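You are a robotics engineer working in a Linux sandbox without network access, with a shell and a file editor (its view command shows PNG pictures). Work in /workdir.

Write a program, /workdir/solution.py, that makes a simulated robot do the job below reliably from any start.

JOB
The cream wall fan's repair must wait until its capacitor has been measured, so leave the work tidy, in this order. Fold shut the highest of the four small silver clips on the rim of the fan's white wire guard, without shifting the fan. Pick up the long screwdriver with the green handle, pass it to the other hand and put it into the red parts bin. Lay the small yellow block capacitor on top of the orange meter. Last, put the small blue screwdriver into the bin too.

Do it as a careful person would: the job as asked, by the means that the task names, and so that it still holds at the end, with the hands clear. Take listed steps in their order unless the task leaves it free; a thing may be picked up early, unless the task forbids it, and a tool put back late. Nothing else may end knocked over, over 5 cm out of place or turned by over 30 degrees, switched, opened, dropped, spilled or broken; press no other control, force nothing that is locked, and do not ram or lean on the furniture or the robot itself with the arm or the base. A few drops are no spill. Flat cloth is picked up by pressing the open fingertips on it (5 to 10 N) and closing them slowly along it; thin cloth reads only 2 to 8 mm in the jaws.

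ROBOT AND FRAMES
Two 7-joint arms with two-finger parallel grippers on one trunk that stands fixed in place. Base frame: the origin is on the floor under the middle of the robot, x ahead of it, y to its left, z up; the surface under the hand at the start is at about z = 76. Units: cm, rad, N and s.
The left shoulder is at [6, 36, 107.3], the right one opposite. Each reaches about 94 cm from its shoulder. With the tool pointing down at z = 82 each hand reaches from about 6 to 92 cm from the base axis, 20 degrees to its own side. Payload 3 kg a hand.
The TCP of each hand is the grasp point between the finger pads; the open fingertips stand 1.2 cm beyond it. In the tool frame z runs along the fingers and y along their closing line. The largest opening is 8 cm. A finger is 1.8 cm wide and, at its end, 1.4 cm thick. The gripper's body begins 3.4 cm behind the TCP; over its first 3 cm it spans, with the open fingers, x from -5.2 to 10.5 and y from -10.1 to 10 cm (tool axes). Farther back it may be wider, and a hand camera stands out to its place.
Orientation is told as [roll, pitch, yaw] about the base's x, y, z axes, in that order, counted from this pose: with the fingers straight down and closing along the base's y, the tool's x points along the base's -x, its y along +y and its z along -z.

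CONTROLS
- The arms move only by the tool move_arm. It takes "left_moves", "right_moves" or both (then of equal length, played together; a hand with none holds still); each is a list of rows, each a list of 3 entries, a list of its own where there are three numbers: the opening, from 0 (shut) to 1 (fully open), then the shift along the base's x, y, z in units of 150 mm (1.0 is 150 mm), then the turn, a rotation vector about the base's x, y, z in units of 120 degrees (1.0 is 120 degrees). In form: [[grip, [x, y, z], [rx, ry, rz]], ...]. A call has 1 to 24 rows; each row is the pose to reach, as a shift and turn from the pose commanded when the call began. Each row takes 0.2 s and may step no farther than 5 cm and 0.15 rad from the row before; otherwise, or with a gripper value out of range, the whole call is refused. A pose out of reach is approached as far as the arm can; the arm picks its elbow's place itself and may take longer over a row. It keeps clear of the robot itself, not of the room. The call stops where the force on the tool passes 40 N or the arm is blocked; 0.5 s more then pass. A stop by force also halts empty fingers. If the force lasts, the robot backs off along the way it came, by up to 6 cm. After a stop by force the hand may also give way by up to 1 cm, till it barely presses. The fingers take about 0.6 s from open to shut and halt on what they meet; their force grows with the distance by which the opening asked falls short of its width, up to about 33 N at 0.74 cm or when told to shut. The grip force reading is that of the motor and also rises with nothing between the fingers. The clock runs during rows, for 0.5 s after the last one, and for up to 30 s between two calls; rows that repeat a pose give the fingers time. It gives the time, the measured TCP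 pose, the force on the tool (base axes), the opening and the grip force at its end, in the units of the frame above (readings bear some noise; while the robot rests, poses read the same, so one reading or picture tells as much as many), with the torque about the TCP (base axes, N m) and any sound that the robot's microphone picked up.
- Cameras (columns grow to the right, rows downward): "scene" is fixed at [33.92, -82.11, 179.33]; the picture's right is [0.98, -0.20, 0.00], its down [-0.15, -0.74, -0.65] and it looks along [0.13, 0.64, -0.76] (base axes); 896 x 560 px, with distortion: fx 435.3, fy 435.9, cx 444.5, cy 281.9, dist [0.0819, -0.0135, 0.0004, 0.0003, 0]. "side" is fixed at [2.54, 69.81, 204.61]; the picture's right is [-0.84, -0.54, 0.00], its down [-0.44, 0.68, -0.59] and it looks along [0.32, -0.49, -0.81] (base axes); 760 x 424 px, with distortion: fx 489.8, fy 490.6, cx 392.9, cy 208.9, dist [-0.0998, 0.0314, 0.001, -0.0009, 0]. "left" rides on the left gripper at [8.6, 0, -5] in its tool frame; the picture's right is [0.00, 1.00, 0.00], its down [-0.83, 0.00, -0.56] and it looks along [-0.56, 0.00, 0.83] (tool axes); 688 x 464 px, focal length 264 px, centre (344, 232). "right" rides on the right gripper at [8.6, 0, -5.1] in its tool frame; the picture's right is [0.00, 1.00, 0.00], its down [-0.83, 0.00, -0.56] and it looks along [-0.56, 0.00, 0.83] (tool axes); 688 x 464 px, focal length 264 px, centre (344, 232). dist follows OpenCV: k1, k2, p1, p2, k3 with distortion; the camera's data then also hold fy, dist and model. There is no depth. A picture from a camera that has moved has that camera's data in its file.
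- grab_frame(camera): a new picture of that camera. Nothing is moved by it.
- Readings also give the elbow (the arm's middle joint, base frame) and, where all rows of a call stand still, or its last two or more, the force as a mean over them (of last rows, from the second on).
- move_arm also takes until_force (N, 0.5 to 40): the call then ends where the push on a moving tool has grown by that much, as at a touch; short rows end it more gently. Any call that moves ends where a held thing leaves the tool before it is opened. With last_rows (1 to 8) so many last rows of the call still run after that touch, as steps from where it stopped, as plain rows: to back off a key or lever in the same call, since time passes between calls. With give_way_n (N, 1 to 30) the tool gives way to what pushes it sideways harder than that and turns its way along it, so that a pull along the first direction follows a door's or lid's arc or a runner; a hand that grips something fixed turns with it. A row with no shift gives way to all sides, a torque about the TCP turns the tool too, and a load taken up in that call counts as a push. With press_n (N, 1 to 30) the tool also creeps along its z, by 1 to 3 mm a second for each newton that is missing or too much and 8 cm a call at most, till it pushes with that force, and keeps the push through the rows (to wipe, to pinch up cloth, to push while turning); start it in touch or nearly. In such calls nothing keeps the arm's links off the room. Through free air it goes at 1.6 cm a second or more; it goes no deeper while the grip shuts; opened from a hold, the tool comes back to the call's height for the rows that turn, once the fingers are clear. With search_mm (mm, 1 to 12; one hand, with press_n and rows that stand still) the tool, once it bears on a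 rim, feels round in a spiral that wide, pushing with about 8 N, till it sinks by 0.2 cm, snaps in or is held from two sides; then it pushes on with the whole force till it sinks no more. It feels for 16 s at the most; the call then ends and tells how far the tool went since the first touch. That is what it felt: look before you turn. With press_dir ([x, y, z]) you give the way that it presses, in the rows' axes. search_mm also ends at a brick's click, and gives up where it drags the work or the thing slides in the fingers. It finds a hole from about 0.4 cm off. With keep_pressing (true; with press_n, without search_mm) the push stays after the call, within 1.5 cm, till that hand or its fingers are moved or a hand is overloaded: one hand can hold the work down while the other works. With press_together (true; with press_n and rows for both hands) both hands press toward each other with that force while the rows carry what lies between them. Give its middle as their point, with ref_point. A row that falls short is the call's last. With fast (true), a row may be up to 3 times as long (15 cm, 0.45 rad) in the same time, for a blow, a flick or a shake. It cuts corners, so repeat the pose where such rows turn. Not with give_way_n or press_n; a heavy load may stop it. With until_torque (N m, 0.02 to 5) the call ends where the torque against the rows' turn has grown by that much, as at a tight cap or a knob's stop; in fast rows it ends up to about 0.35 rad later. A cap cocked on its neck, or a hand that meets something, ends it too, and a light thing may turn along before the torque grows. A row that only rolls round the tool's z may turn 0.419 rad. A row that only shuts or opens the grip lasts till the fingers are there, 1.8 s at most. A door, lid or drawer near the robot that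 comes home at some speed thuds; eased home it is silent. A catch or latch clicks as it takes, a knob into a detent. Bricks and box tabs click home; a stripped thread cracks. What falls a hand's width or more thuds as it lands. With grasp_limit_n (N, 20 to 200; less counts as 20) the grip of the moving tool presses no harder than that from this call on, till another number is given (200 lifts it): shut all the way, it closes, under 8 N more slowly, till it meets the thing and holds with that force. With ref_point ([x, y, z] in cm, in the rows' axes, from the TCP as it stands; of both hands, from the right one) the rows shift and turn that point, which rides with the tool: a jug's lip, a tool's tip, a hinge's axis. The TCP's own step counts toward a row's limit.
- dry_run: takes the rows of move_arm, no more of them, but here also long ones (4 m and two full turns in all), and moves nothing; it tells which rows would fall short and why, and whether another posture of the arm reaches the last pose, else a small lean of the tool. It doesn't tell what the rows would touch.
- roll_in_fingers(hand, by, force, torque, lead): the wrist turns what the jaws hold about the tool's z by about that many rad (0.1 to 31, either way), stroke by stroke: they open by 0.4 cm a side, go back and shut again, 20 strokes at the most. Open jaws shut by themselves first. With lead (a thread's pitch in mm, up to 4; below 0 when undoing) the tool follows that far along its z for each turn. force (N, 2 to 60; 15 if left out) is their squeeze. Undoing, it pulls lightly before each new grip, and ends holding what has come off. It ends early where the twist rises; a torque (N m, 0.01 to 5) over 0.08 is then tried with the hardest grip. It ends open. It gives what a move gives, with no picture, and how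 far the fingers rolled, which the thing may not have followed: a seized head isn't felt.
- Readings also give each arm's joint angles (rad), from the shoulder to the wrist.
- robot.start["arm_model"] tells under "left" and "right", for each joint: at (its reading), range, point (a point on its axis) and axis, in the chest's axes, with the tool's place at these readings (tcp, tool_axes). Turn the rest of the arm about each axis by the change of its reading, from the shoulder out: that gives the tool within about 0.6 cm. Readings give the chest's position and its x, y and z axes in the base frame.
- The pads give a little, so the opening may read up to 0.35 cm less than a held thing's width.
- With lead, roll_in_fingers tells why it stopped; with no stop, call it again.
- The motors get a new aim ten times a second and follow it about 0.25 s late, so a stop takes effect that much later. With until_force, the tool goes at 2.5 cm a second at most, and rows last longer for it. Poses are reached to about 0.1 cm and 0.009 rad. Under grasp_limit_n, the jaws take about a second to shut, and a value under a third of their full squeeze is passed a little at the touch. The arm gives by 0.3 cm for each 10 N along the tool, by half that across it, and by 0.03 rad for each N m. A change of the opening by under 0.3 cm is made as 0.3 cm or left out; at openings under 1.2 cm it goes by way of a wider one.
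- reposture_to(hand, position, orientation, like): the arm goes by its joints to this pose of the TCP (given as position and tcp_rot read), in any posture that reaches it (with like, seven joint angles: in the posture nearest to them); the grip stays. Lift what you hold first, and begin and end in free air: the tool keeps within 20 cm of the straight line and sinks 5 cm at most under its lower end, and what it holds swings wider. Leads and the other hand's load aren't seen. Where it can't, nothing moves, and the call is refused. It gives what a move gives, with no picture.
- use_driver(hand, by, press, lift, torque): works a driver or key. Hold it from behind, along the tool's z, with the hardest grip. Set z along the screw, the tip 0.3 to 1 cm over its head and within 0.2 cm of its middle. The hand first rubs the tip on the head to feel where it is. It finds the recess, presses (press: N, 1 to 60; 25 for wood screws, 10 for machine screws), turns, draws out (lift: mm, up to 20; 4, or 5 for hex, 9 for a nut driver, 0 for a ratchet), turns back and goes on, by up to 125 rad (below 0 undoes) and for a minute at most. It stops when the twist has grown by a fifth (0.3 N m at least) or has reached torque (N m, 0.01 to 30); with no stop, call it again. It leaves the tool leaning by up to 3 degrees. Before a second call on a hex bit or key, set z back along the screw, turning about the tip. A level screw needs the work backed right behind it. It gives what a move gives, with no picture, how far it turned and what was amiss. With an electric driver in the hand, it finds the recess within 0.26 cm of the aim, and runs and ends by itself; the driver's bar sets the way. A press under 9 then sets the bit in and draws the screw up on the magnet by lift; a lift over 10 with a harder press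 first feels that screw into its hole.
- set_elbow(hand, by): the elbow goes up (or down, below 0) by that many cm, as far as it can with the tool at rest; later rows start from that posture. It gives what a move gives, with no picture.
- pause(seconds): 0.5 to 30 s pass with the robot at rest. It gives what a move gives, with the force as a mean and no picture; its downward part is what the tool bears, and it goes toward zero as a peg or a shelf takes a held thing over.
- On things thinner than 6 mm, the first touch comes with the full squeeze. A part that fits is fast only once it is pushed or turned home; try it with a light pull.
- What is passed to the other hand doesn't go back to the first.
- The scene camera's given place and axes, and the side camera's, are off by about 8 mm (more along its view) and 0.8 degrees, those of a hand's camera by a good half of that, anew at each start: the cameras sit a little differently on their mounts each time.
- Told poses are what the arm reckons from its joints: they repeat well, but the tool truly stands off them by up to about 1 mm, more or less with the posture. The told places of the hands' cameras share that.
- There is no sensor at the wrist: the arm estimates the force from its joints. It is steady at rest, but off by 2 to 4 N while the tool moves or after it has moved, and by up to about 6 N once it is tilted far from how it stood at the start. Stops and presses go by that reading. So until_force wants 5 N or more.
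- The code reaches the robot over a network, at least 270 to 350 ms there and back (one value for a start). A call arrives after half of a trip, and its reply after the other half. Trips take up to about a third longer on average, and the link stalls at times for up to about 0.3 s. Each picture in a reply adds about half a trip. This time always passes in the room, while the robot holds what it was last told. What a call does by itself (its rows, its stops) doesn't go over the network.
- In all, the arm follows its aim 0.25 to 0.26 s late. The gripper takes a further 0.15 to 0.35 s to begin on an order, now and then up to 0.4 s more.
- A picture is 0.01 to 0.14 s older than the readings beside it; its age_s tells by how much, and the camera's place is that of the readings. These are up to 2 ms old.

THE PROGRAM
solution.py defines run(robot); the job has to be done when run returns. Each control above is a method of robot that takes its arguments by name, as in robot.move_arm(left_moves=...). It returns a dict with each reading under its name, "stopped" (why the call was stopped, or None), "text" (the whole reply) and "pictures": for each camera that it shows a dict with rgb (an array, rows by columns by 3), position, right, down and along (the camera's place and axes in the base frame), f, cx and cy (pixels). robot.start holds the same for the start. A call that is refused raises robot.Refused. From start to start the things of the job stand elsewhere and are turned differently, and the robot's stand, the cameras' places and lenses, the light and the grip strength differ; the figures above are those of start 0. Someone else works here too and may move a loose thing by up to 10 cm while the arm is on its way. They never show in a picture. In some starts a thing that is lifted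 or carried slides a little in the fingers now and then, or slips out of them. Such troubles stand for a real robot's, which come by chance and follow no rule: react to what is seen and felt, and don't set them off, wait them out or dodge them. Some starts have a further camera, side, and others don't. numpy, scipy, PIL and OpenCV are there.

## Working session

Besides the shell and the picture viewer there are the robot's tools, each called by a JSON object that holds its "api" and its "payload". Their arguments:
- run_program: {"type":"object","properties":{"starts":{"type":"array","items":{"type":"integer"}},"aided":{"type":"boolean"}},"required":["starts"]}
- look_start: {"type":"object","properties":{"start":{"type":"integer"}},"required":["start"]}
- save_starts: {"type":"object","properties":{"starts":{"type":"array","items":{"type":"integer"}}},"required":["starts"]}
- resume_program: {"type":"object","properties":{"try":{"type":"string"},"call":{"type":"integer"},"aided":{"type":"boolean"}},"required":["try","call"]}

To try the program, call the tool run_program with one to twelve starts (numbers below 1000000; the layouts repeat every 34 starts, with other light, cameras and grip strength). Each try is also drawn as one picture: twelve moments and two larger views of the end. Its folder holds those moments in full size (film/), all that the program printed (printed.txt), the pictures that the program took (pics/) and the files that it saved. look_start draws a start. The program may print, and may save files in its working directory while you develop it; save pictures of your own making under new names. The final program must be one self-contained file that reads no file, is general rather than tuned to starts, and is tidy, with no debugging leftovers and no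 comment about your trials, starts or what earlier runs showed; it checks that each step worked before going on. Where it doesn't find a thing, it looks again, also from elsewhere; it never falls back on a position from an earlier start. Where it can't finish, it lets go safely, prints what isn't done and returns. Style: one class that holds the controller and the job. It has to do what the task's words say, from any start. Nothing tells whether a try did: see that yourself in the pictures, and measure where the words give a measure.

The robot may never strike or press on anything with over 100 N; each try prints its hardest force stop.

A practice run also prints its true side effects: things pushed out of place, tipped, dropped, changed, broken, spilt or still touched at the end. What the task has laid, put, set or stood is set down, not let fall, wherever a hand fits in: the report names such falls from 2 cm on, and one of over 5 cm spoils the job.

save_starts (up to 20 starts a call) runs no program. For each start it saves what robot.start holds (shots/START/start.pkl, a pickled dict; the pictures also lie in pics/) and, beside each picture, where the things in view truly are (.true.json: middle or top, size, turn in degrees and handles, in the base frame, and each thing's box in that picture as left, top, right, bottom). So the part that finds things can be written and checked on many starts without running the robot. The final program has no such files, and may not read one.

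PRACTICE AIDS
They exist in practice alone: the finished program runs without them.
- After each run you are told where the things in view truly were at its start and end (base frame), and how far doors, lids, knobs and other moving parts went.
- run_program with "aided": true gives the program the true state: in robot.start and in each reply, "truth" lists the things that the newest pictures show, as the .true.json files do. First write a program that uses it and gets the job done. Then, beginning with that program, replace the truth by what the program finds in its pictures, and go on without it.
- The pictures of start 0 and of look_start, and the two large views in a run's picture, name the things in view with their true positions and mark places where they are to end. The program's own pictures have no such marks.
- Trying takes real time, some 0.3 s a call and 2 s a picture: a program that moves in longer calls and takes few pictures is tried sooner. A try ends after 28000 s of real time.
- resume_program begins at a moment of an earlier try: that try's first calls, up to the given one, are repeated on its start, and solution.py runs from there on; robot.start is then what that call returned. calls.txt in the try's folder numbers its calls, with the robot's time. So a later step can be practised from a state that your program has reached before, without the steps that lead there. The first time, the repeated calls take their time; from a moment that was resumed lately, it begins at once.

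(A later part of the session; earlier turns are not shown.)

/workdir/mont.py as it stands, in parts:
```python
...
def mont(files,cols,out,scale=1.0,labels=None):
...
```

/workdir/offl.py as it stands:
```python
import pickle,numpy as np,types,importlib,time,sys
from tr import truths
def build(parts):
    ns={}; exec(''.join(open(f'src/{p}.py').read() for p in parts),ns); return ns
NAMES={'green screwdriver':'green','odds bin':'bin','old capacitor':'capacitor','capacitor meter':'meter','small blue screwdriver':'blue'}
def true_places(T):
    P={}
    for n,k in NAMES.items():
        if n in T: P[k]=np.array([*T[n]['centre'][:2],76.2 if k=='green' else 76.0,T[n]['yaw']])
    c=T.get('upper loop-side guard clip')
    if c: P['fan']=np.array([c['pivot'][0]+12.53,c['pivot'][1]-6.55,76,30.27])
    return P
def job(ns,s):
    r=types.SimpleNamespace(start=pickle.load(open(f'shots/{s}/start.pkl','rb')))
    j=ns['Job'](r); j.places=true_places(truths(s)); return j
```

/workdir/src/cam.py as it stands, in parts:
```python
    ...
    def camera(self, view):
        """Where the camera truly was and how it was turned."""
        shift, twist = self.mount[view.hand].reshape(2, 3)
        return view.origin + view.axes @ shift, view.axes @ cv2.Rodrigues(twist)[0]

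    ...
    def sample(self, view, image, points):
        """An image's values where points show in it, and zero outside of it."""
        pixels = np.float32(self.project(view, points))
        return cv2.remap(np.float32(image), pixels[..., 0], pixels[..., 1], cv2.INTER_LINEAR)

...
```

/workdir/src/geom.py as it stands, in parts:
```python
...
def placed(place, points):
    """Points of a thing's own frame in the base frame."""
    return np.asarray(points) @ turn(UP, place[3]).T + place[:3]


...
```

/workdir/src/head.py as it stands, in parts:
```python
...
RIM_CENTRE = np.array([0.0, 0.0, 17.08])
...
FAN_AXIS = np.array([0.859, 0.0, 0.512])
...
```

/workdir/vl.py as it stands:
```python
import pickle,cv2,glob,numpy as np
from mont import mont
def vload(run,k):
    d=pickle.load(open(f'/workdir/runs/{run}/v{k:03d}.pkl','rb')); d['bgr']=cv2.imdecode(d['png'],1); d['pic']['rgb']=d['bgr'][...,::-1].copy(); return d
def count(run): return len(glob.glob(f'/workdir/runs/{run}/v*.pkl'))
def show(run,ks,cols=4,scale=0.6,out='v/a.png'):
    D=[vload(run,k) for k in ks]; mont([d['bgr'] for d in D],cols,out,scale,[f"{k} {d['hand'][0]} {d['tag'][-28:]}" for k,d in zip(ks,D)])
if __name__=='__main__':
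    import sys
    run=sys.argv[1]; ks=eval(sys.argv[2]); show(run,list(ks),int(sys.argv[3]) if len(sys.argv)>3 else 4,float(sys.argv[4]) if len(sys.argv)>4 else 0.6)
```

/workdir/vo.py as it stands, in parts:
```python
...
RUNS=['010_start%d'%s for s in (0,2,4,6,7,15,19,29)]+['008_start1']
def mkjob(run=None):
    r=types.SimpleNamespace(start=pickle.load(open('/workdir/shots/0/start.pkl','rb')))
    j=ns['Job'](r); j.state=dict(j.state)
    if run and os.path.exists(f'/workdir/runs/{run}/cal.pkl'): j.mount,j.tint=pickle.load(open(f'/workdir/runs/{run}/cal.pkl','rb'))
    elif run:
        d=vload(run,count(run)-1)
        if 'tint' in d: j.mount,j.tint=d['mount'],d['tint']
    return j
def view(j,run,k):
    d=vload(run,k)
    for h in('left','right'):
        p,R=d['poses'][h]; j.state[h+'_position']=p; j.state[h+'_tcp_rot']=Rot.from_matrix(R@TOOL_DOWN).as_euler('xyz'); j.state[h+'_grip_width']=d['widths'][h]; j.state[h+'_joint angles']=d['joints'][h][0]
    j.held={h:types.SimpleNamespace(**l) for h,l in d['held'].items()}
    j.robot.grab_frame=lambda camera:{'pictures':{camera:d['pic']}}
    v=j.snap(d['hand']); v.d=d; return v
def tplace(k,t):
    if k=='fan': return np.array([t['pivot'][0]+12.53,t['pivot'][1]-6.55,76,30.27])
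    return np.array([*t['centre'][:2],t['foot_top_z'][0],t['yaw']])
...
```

View /workdir/v/a.png

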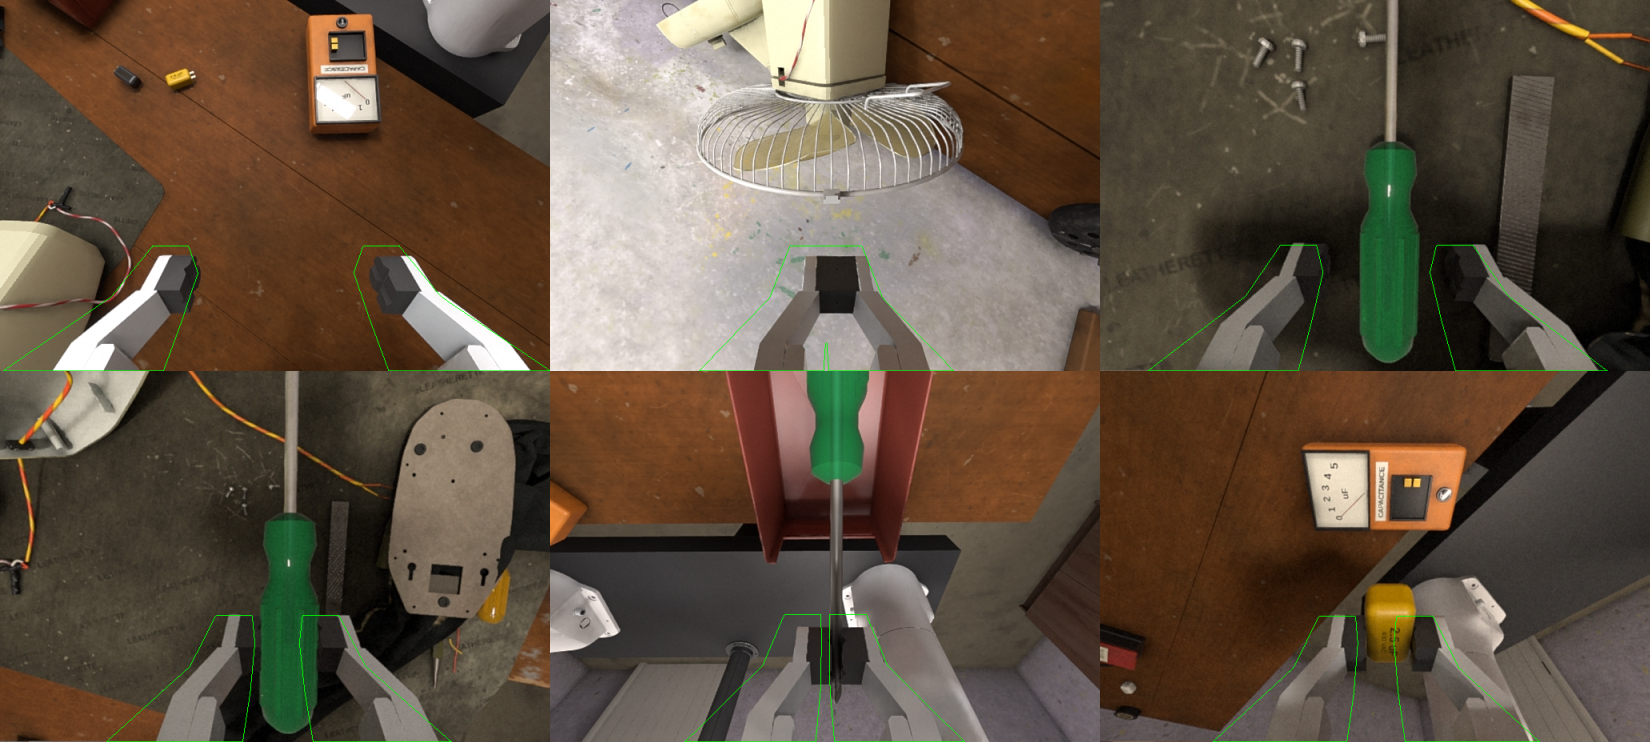

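```bash
cd /workdir && cat > t6.py <<'EOF'
from vo import *
ims=[];lab=[]
for run in RUNS:
    j=mkjob(run)
    for k in(2,7):
        v=view(j,run,k); p,R=v.d['poses'][v.hand]; o,A=j.camera(v)
        # rectify onto the tool plane x=0.9
        im=[]
        for s in(-1,1):
            y=np.arange(-1,2.5,0.025)+4; y=s*y if s>0 else -y[::-1]; z=np.arange(2.2,-2,-0.025)
            G=np.stack(np.broadcast_arrays(0.9,y[None,:],z[:,None]),-1)@R.T+p
            I=np.uint8(j.sample(v,v.d['bgr'],G)); c=int(np.argmin(abs(y-4*s))); I[::4,c]=(0,255,0); I[40,::4]=(0,255,0); im.append(I)
        ims.append(np.hstack(im)); lab.append(run[9:]+v.hand[0])
mont(ims,6,'v/a.png',1,lab)
EOF
python3 t6.py
```

```text
(no output)
```

View /workdir/v/a.png

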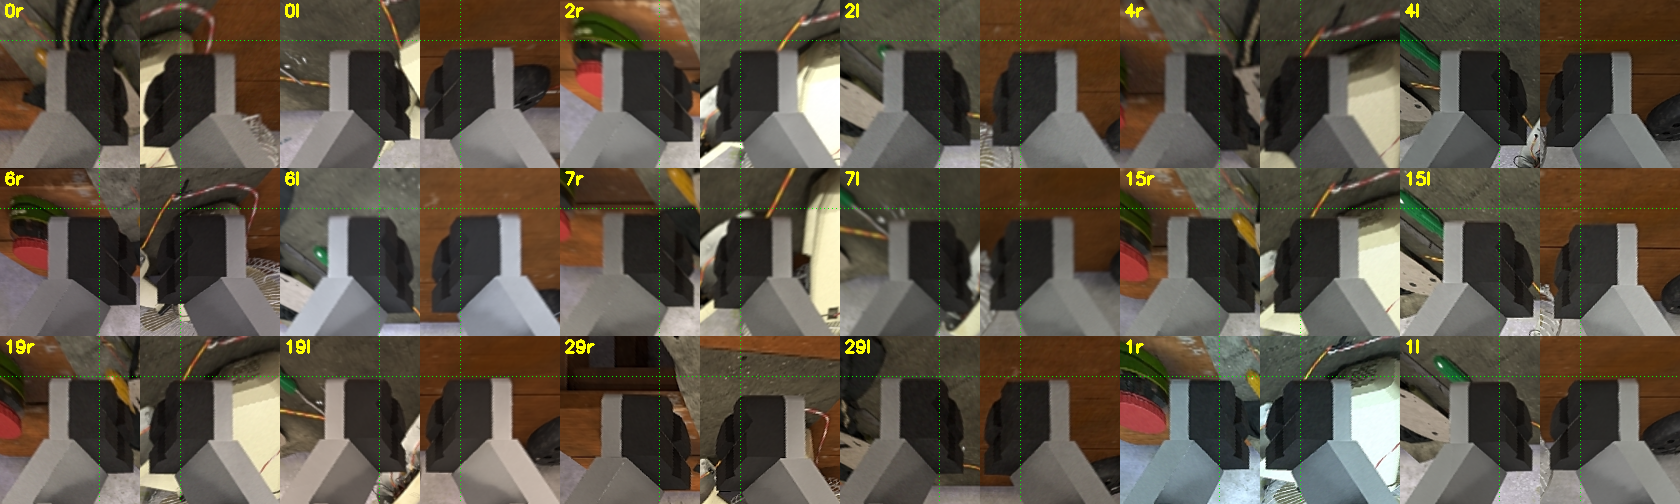

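```bash
cd /workdir && cat > t7.py <<'EOF'
from vo import *
def tags(run): return [vload(run,k)['tag'] for k in range(count(run))]
def rect(j,v,name,z,xr,yr,res):
    pl=tplace(name,v.d['alltruth'][name]); x=np.arange(*xr,res); y=np.arange(*yr,res)[::-1]
    G=placed(pl,np.stack(np.broadcast_arrays(x[None,:],y[:,None],z),-1)); I=np.uint8(np.clip(j.sample(v,v.d['bgr'],G)*1.4,0,255))
    for a in range(int(np.ceil(xr[0])),int(np.ceil(xr[1]))): I[::6,int((a-xr[0])/res)]=(0,255,255) if a==0 else (255,255,255)
    for a in range(int(np.ceil(yr[0])),int(np.ceil(yr[1]))): I[min(len(y)-1,int((yr[1]-a)/res)),::6]=(0,255,255) if a==0 else (255,255,255)
    return I
if __name__=='__main__':
    j=mkjob('010_start0'); R='010_start0'
    A=[rect(j,view(j,R,k),'green',1.2,(-10.5,10.5),(-1.9,1.9),0.0135) for k in(20,21)]
    B=[rect(j,view(j,R,k),'blue',0.8,(-5.2,5.2),(-1.5,1.5),0.0135) for k in(41,42)]
    C=[rect(j,view(j,R,k),'capacitor',z,(-2.6,2.6),(-1.9,1.9),0.0135) for k,z in((31,1.8),(34,1.8),(35,1.8),(31,0.9))]
    mont(A+[np.hstack(B),np.hstack(C)],1,'v/a.png')
EOF
python3 t7.py
```

```text
(no output)
```

View /workdir/v/a.png

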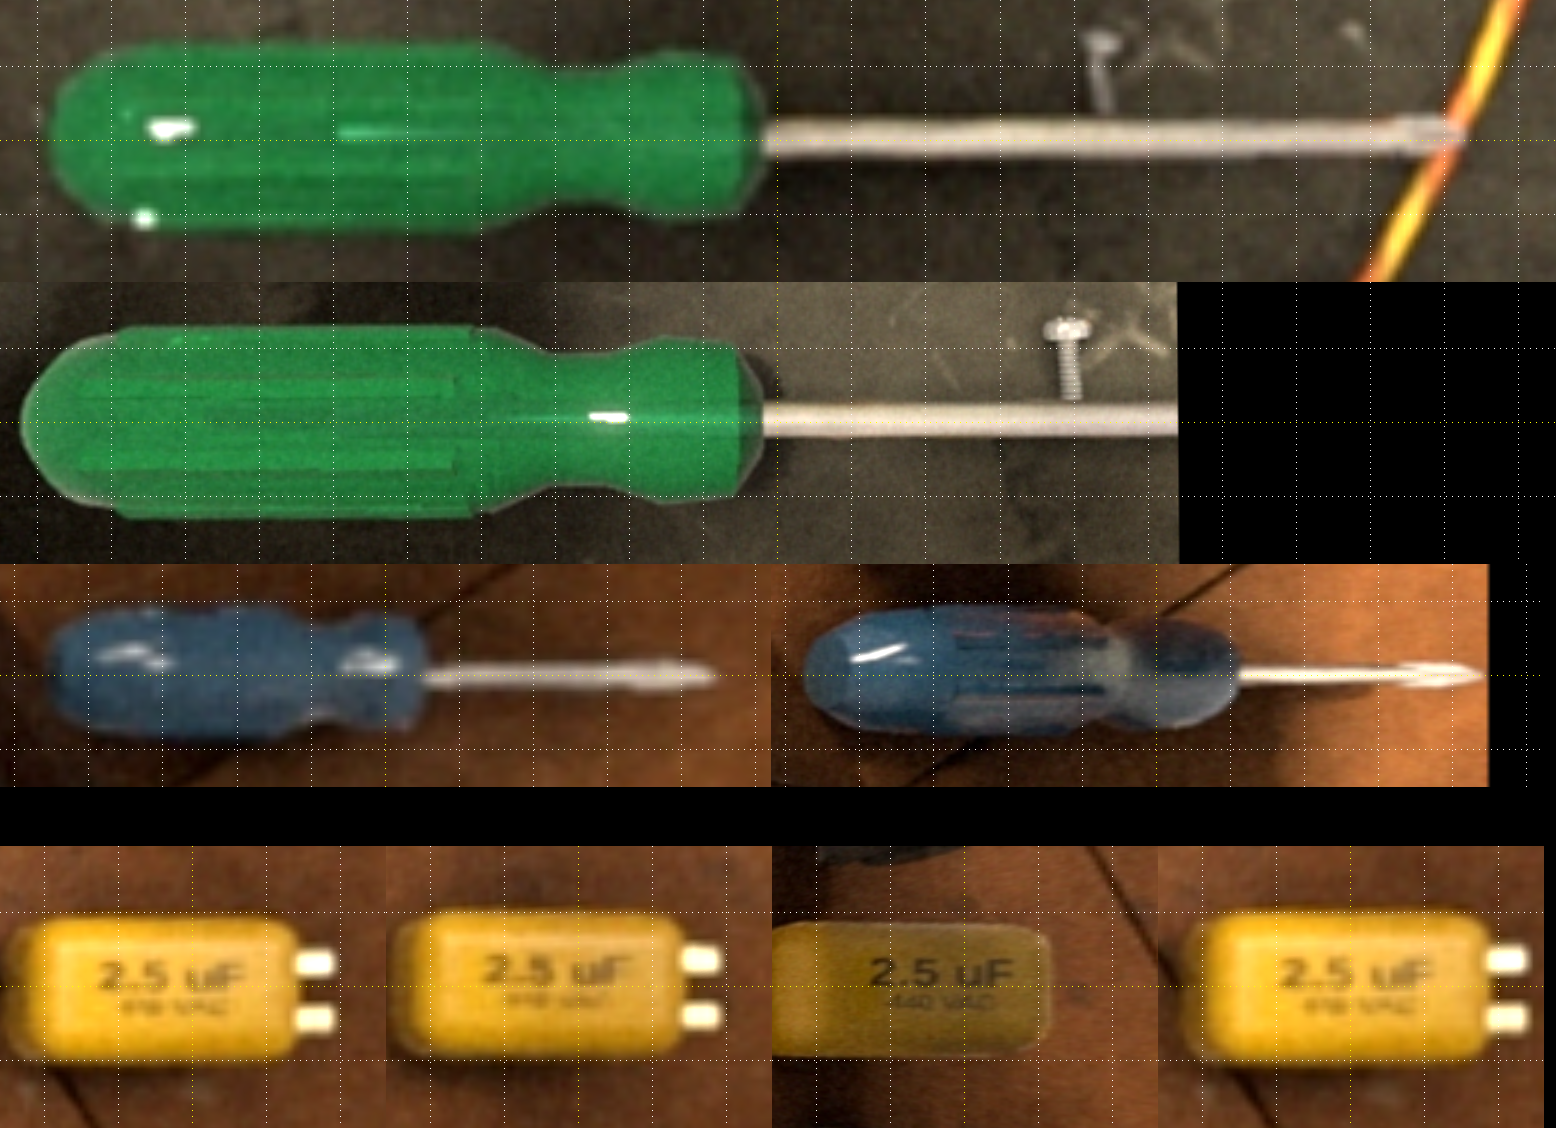

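```bash
cd /workdir && cat > t8.py <<'EOF'
from t7 import *
ims=[]
for R,k,z in(('010_start0',10,3.6),('010_start0',36,3.6),('010_start0',36,4.5),('010_start0',10,4.5),('010_start0',38,3.6),('010_start6',7,3.6),('010_start6',9,3.6),('010_start7',8,3.6),('010_start4',8,3.6),('010_start29',9,3.6)):
    j=mkjob(R); ims.append(np.uint8(rect(j,view(j,R,k),'meter',z,(-6.3,6.3),(-10.3,10.3),0.04)))
mont(ims,5,'v/a.png')
EOF
sed -i 's/\*1.4,0,255/*1.0,0,255/' t7.py; python3 t8.py
```

```text
(no output)
```

View /workdir/v/a.png

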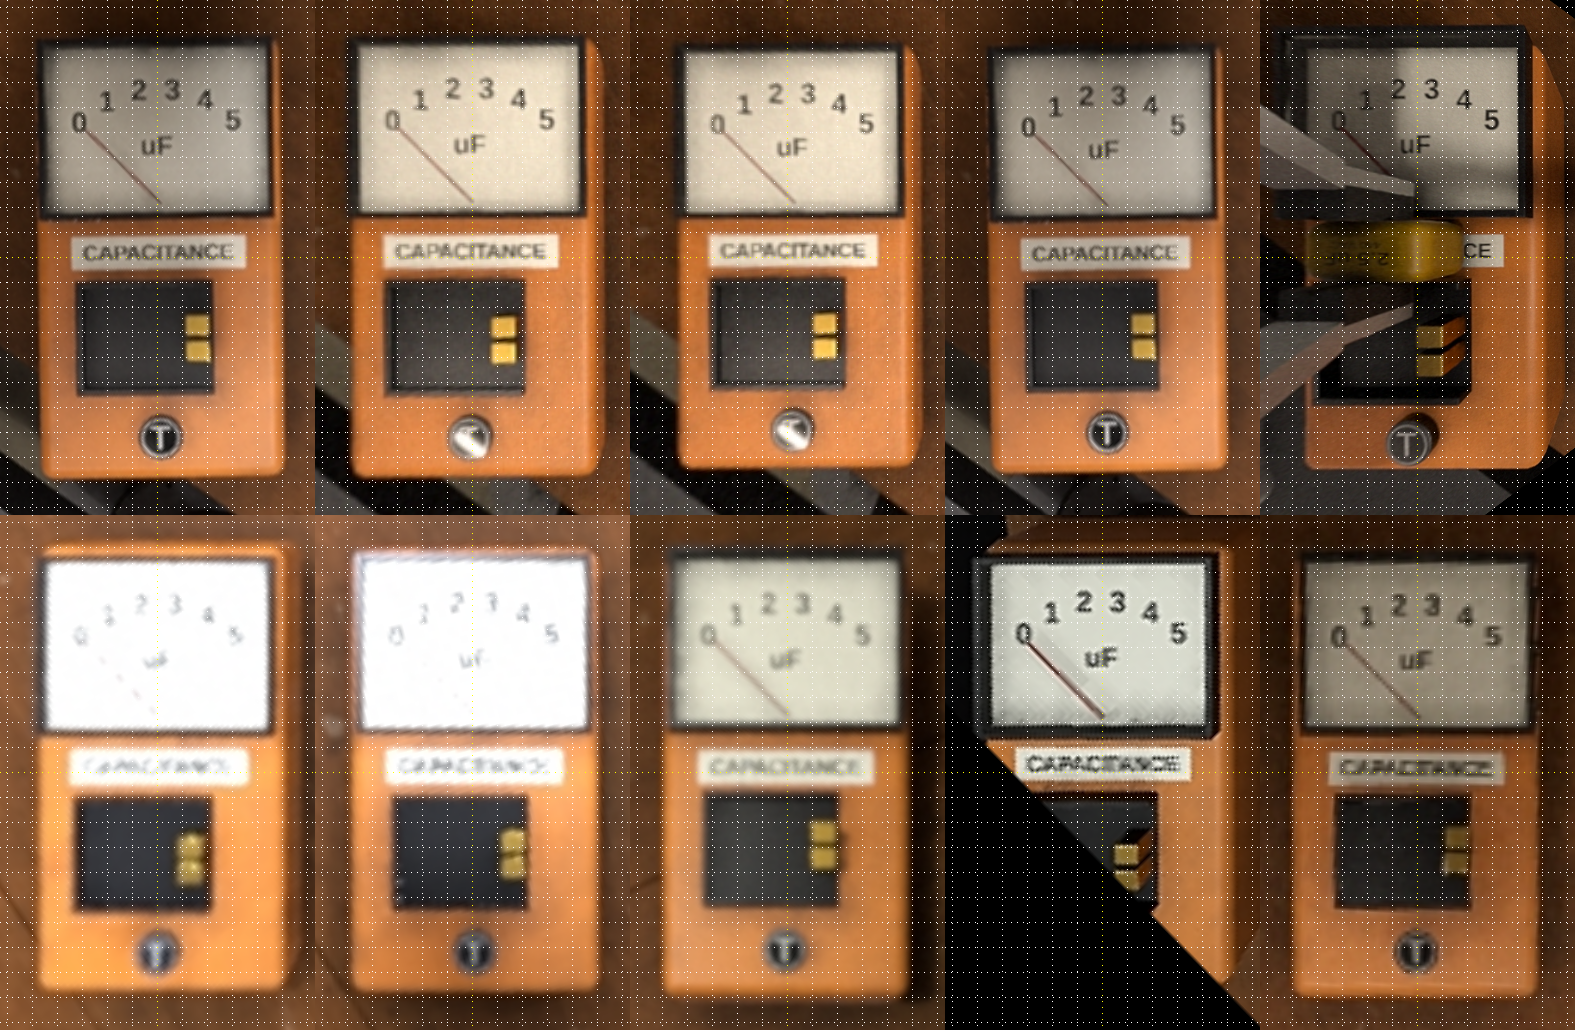

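```bash
cd /workdir && cat > t9.py <<'EOF'
from vo import *
COL={"bin":(-2,17,0.17,1,0),"capacitor":(47,11,0.42,1,0),"green":(140,30,0.25,1,0),"blue":(208,25,0.16,1,0),"meter":(0,999,-1,0.33,0),"fan":(56,17,0.09,0.42,110)}
def cmap(j,v,n):
    c,sp,lo,hi,vl=COL[n]
    h,s,val=cv2.split(cv2.cvtColor(np.float32(v.rgb/j.tint[v.hand]+6),cv2.COLOR_RGB2HSV))
    off=np.abs((h-c+180)%360-180)
    return np.clip(np.min([(sp-off)/3,(s-lo)/0.04,(hi-s)/0.04,(val-vl)/10],0),-1,1)
ims=[];lab=[]
for R,k in eval(sys.argv[1]):
    j=mkjob(R); v=view(j,R,k); I=np.zeros_like(v.d['bgr'])
    for n,c in(('meter',(70,70,70)),('fan',(200,255,255)),('bin',(0,0,255)),('capacitor',(0,220,255)),('green',(0,255,0)),('blue',(255,120,0))): I[cmap(j,v,n)>0]=c
    ims+=[v.d['bgr'],I]; lab+=[f'{R[9:]}/{k}','']
mont(ims,4,'v/a.png',0.62,lab)
EOF
python3 t9.py "[('010_start6',2),('010_start6',7),('010_start4',2),('010_start4',11),('010_start7',4),('010_start7',9),('008_start1',2),('010_start19',3),('010_start19',10),('010_start29',0),('010_start0',42),('010_start0',38)]"
```

```text
(no output)
```

View /workdir/v/a.png

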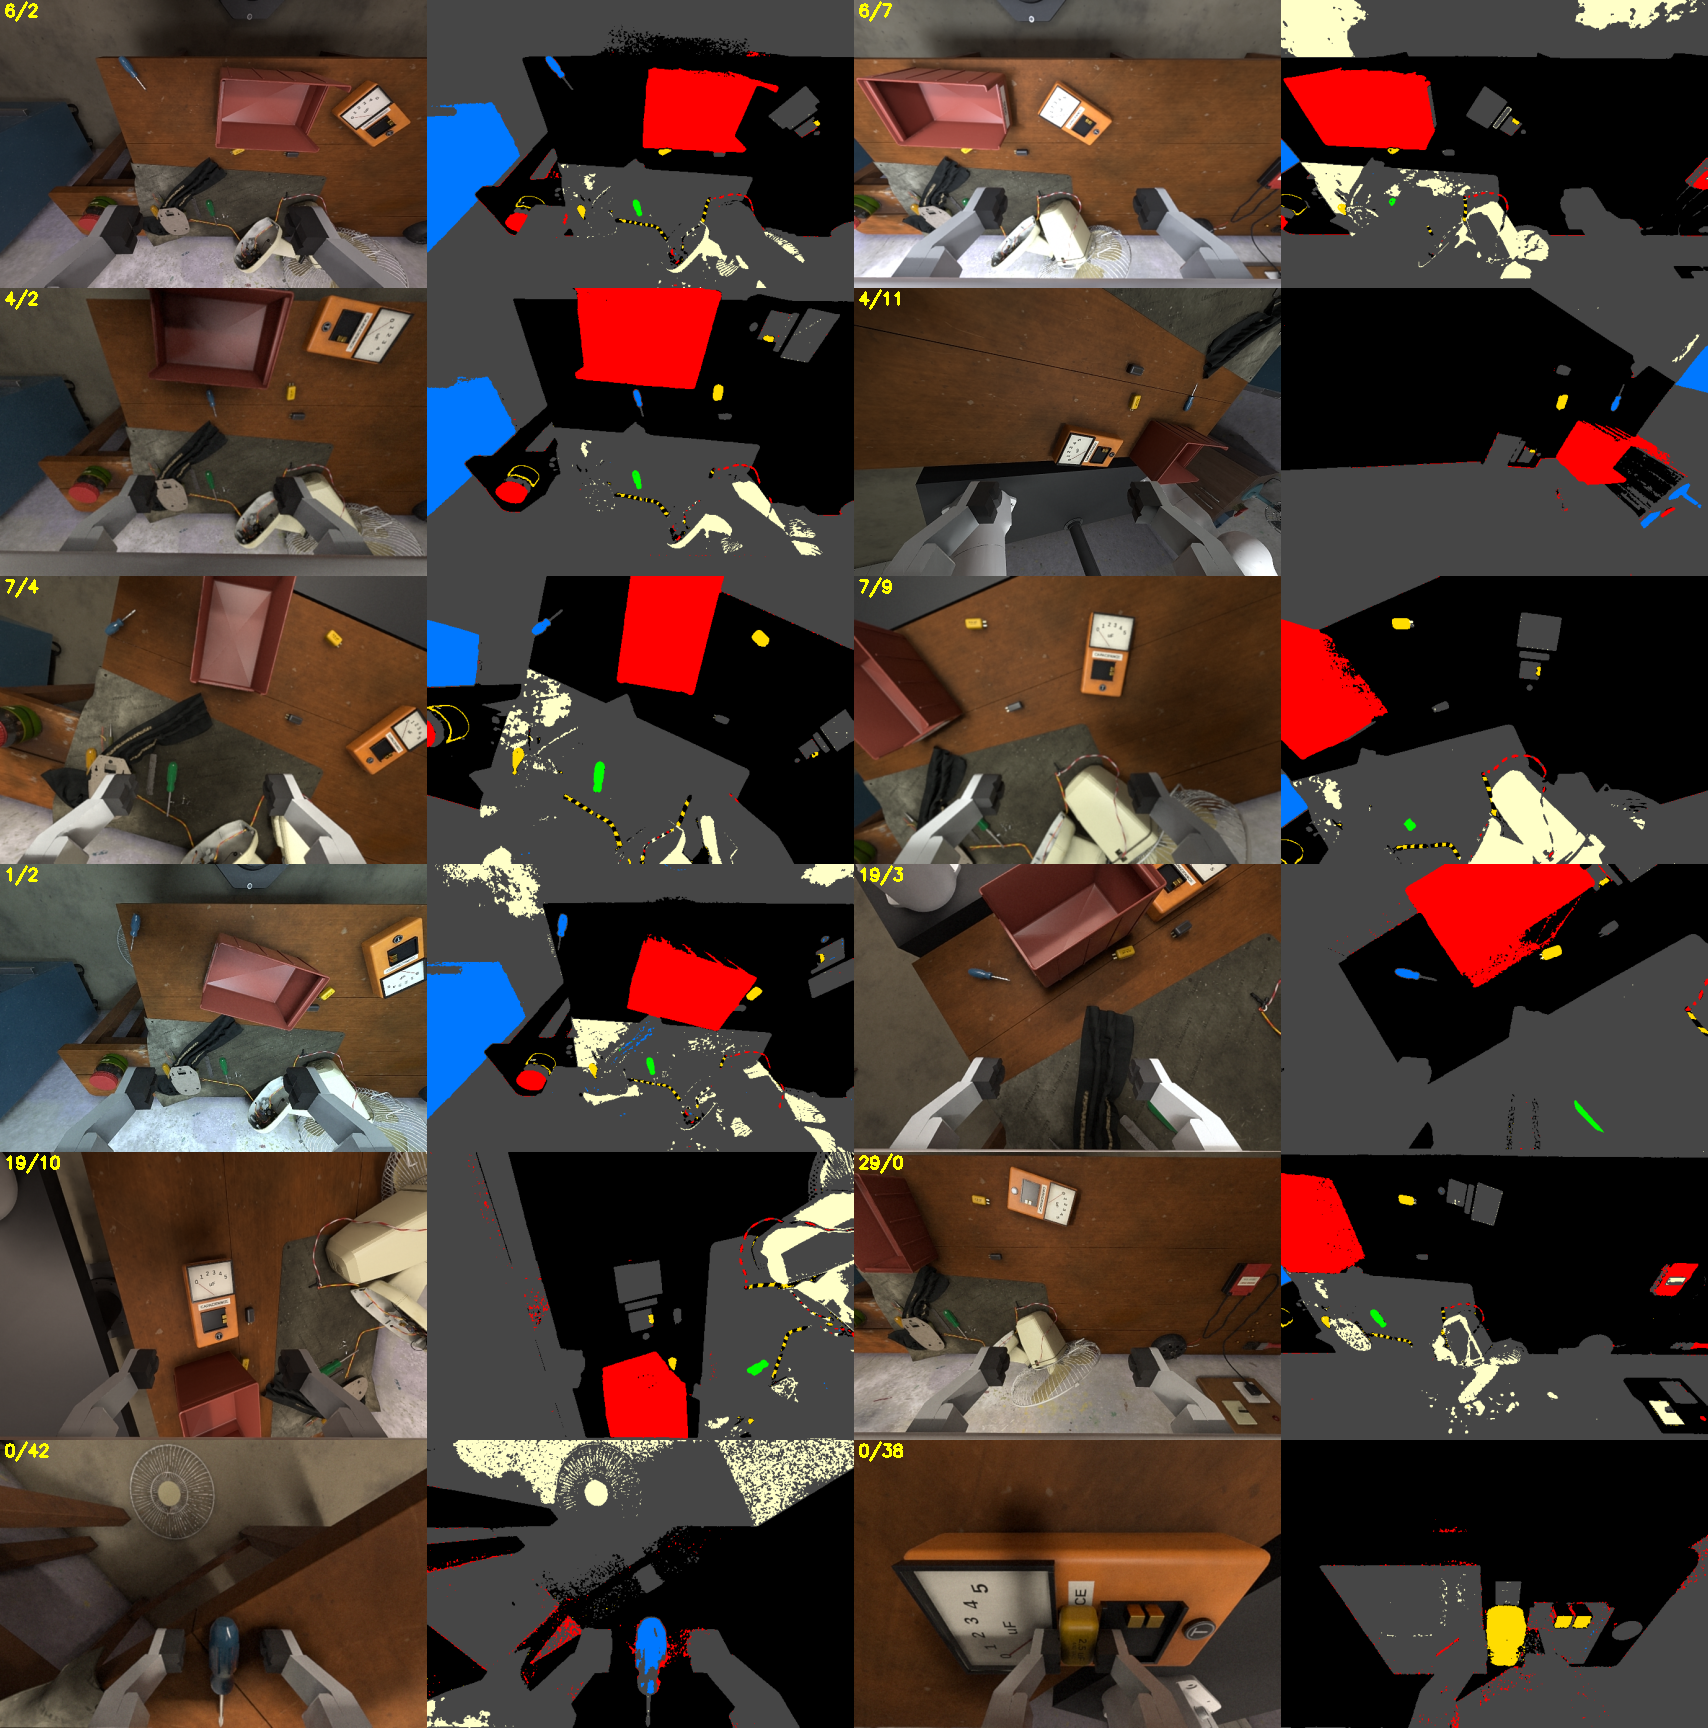

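```bash
cd /workdir && cat > t10.py <<'EOF'
from vo import *
res=0.5
A=np.arange(-26,8,res); Bv=np.arange(-40,14,res); C=np.arange(-14,16,res)
U=np.cross(FAN_AXIS,Y)  # fan 'up' perpendicular to the axis
U*=np.sign(U[2])
G=RIM_CENTRE+A[:,None,None,None]*FAN_AXIS+Bv[None,:,None,None]*Y+C[None,None,:,None]*U
yes=np.zeros(G.shape[:3]); n=yes.copy()
for R in RUNS:
    j=mkjob(R)
    for k in list(range(17))+[19]:
        v=view(j,R,k); pl=tplace('fan',v.d['alltruth']['fan']) if 'fan' in v.d['alltruth'] else None
        if pl is None: continue
        c=v.rgb/j.tint[v.hand]+6; top=c.max(2); r,g,b=cv2.split(c/top[...,None].astype('f4'))
        cream=((top>100)&(g-b>0.07)&(b>0.5)&(r-g<0.08)); blown=c.min(2)>225
        P=placed(pl,G).reshape(len(A),-1,3)
        n+=j.sample(v,v.clear&~blown,P).reshape(n.shape); yes+=j.sample(v,v.clear&~blown&cream,P).reshape(n.shape)
f=yes/(n+3); np.savez('carve.npz',f=f)
ims=[]
for ax,(xs,ys) in enumerate(((Bv,C),(A,C),(A,Bv))):
    I=cv2.applyColorMap(np.uint8(np.clip(f.max(ax).T[::-1],0,1)*255),cv2.COLORMAP_JET); I=cv2.resize(I,None,fx=6,fy=6,interpolation=cv2.INTER_NEAREST)
    for t in range(-40,20,5):
        x=int((t-xs[0])/res*6); y=int((ys[-1]-t)/res*6)
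        if 0<=x<I.shape[1]: I[::5,x]=255; cv2.putText(I,str(t),(x,12),0,0.4,(255,255,255))
        if 0<=y<I.shape[0]: I[y,::5]=255; cv2.putText(I,str(t),(0,y),0,0.4,(255,255,255))
    ims.append(I)
mont(ims,3,'v/a.png',1,['','',''])
EOF
python3 t10.py
```

```text
(no output)
```

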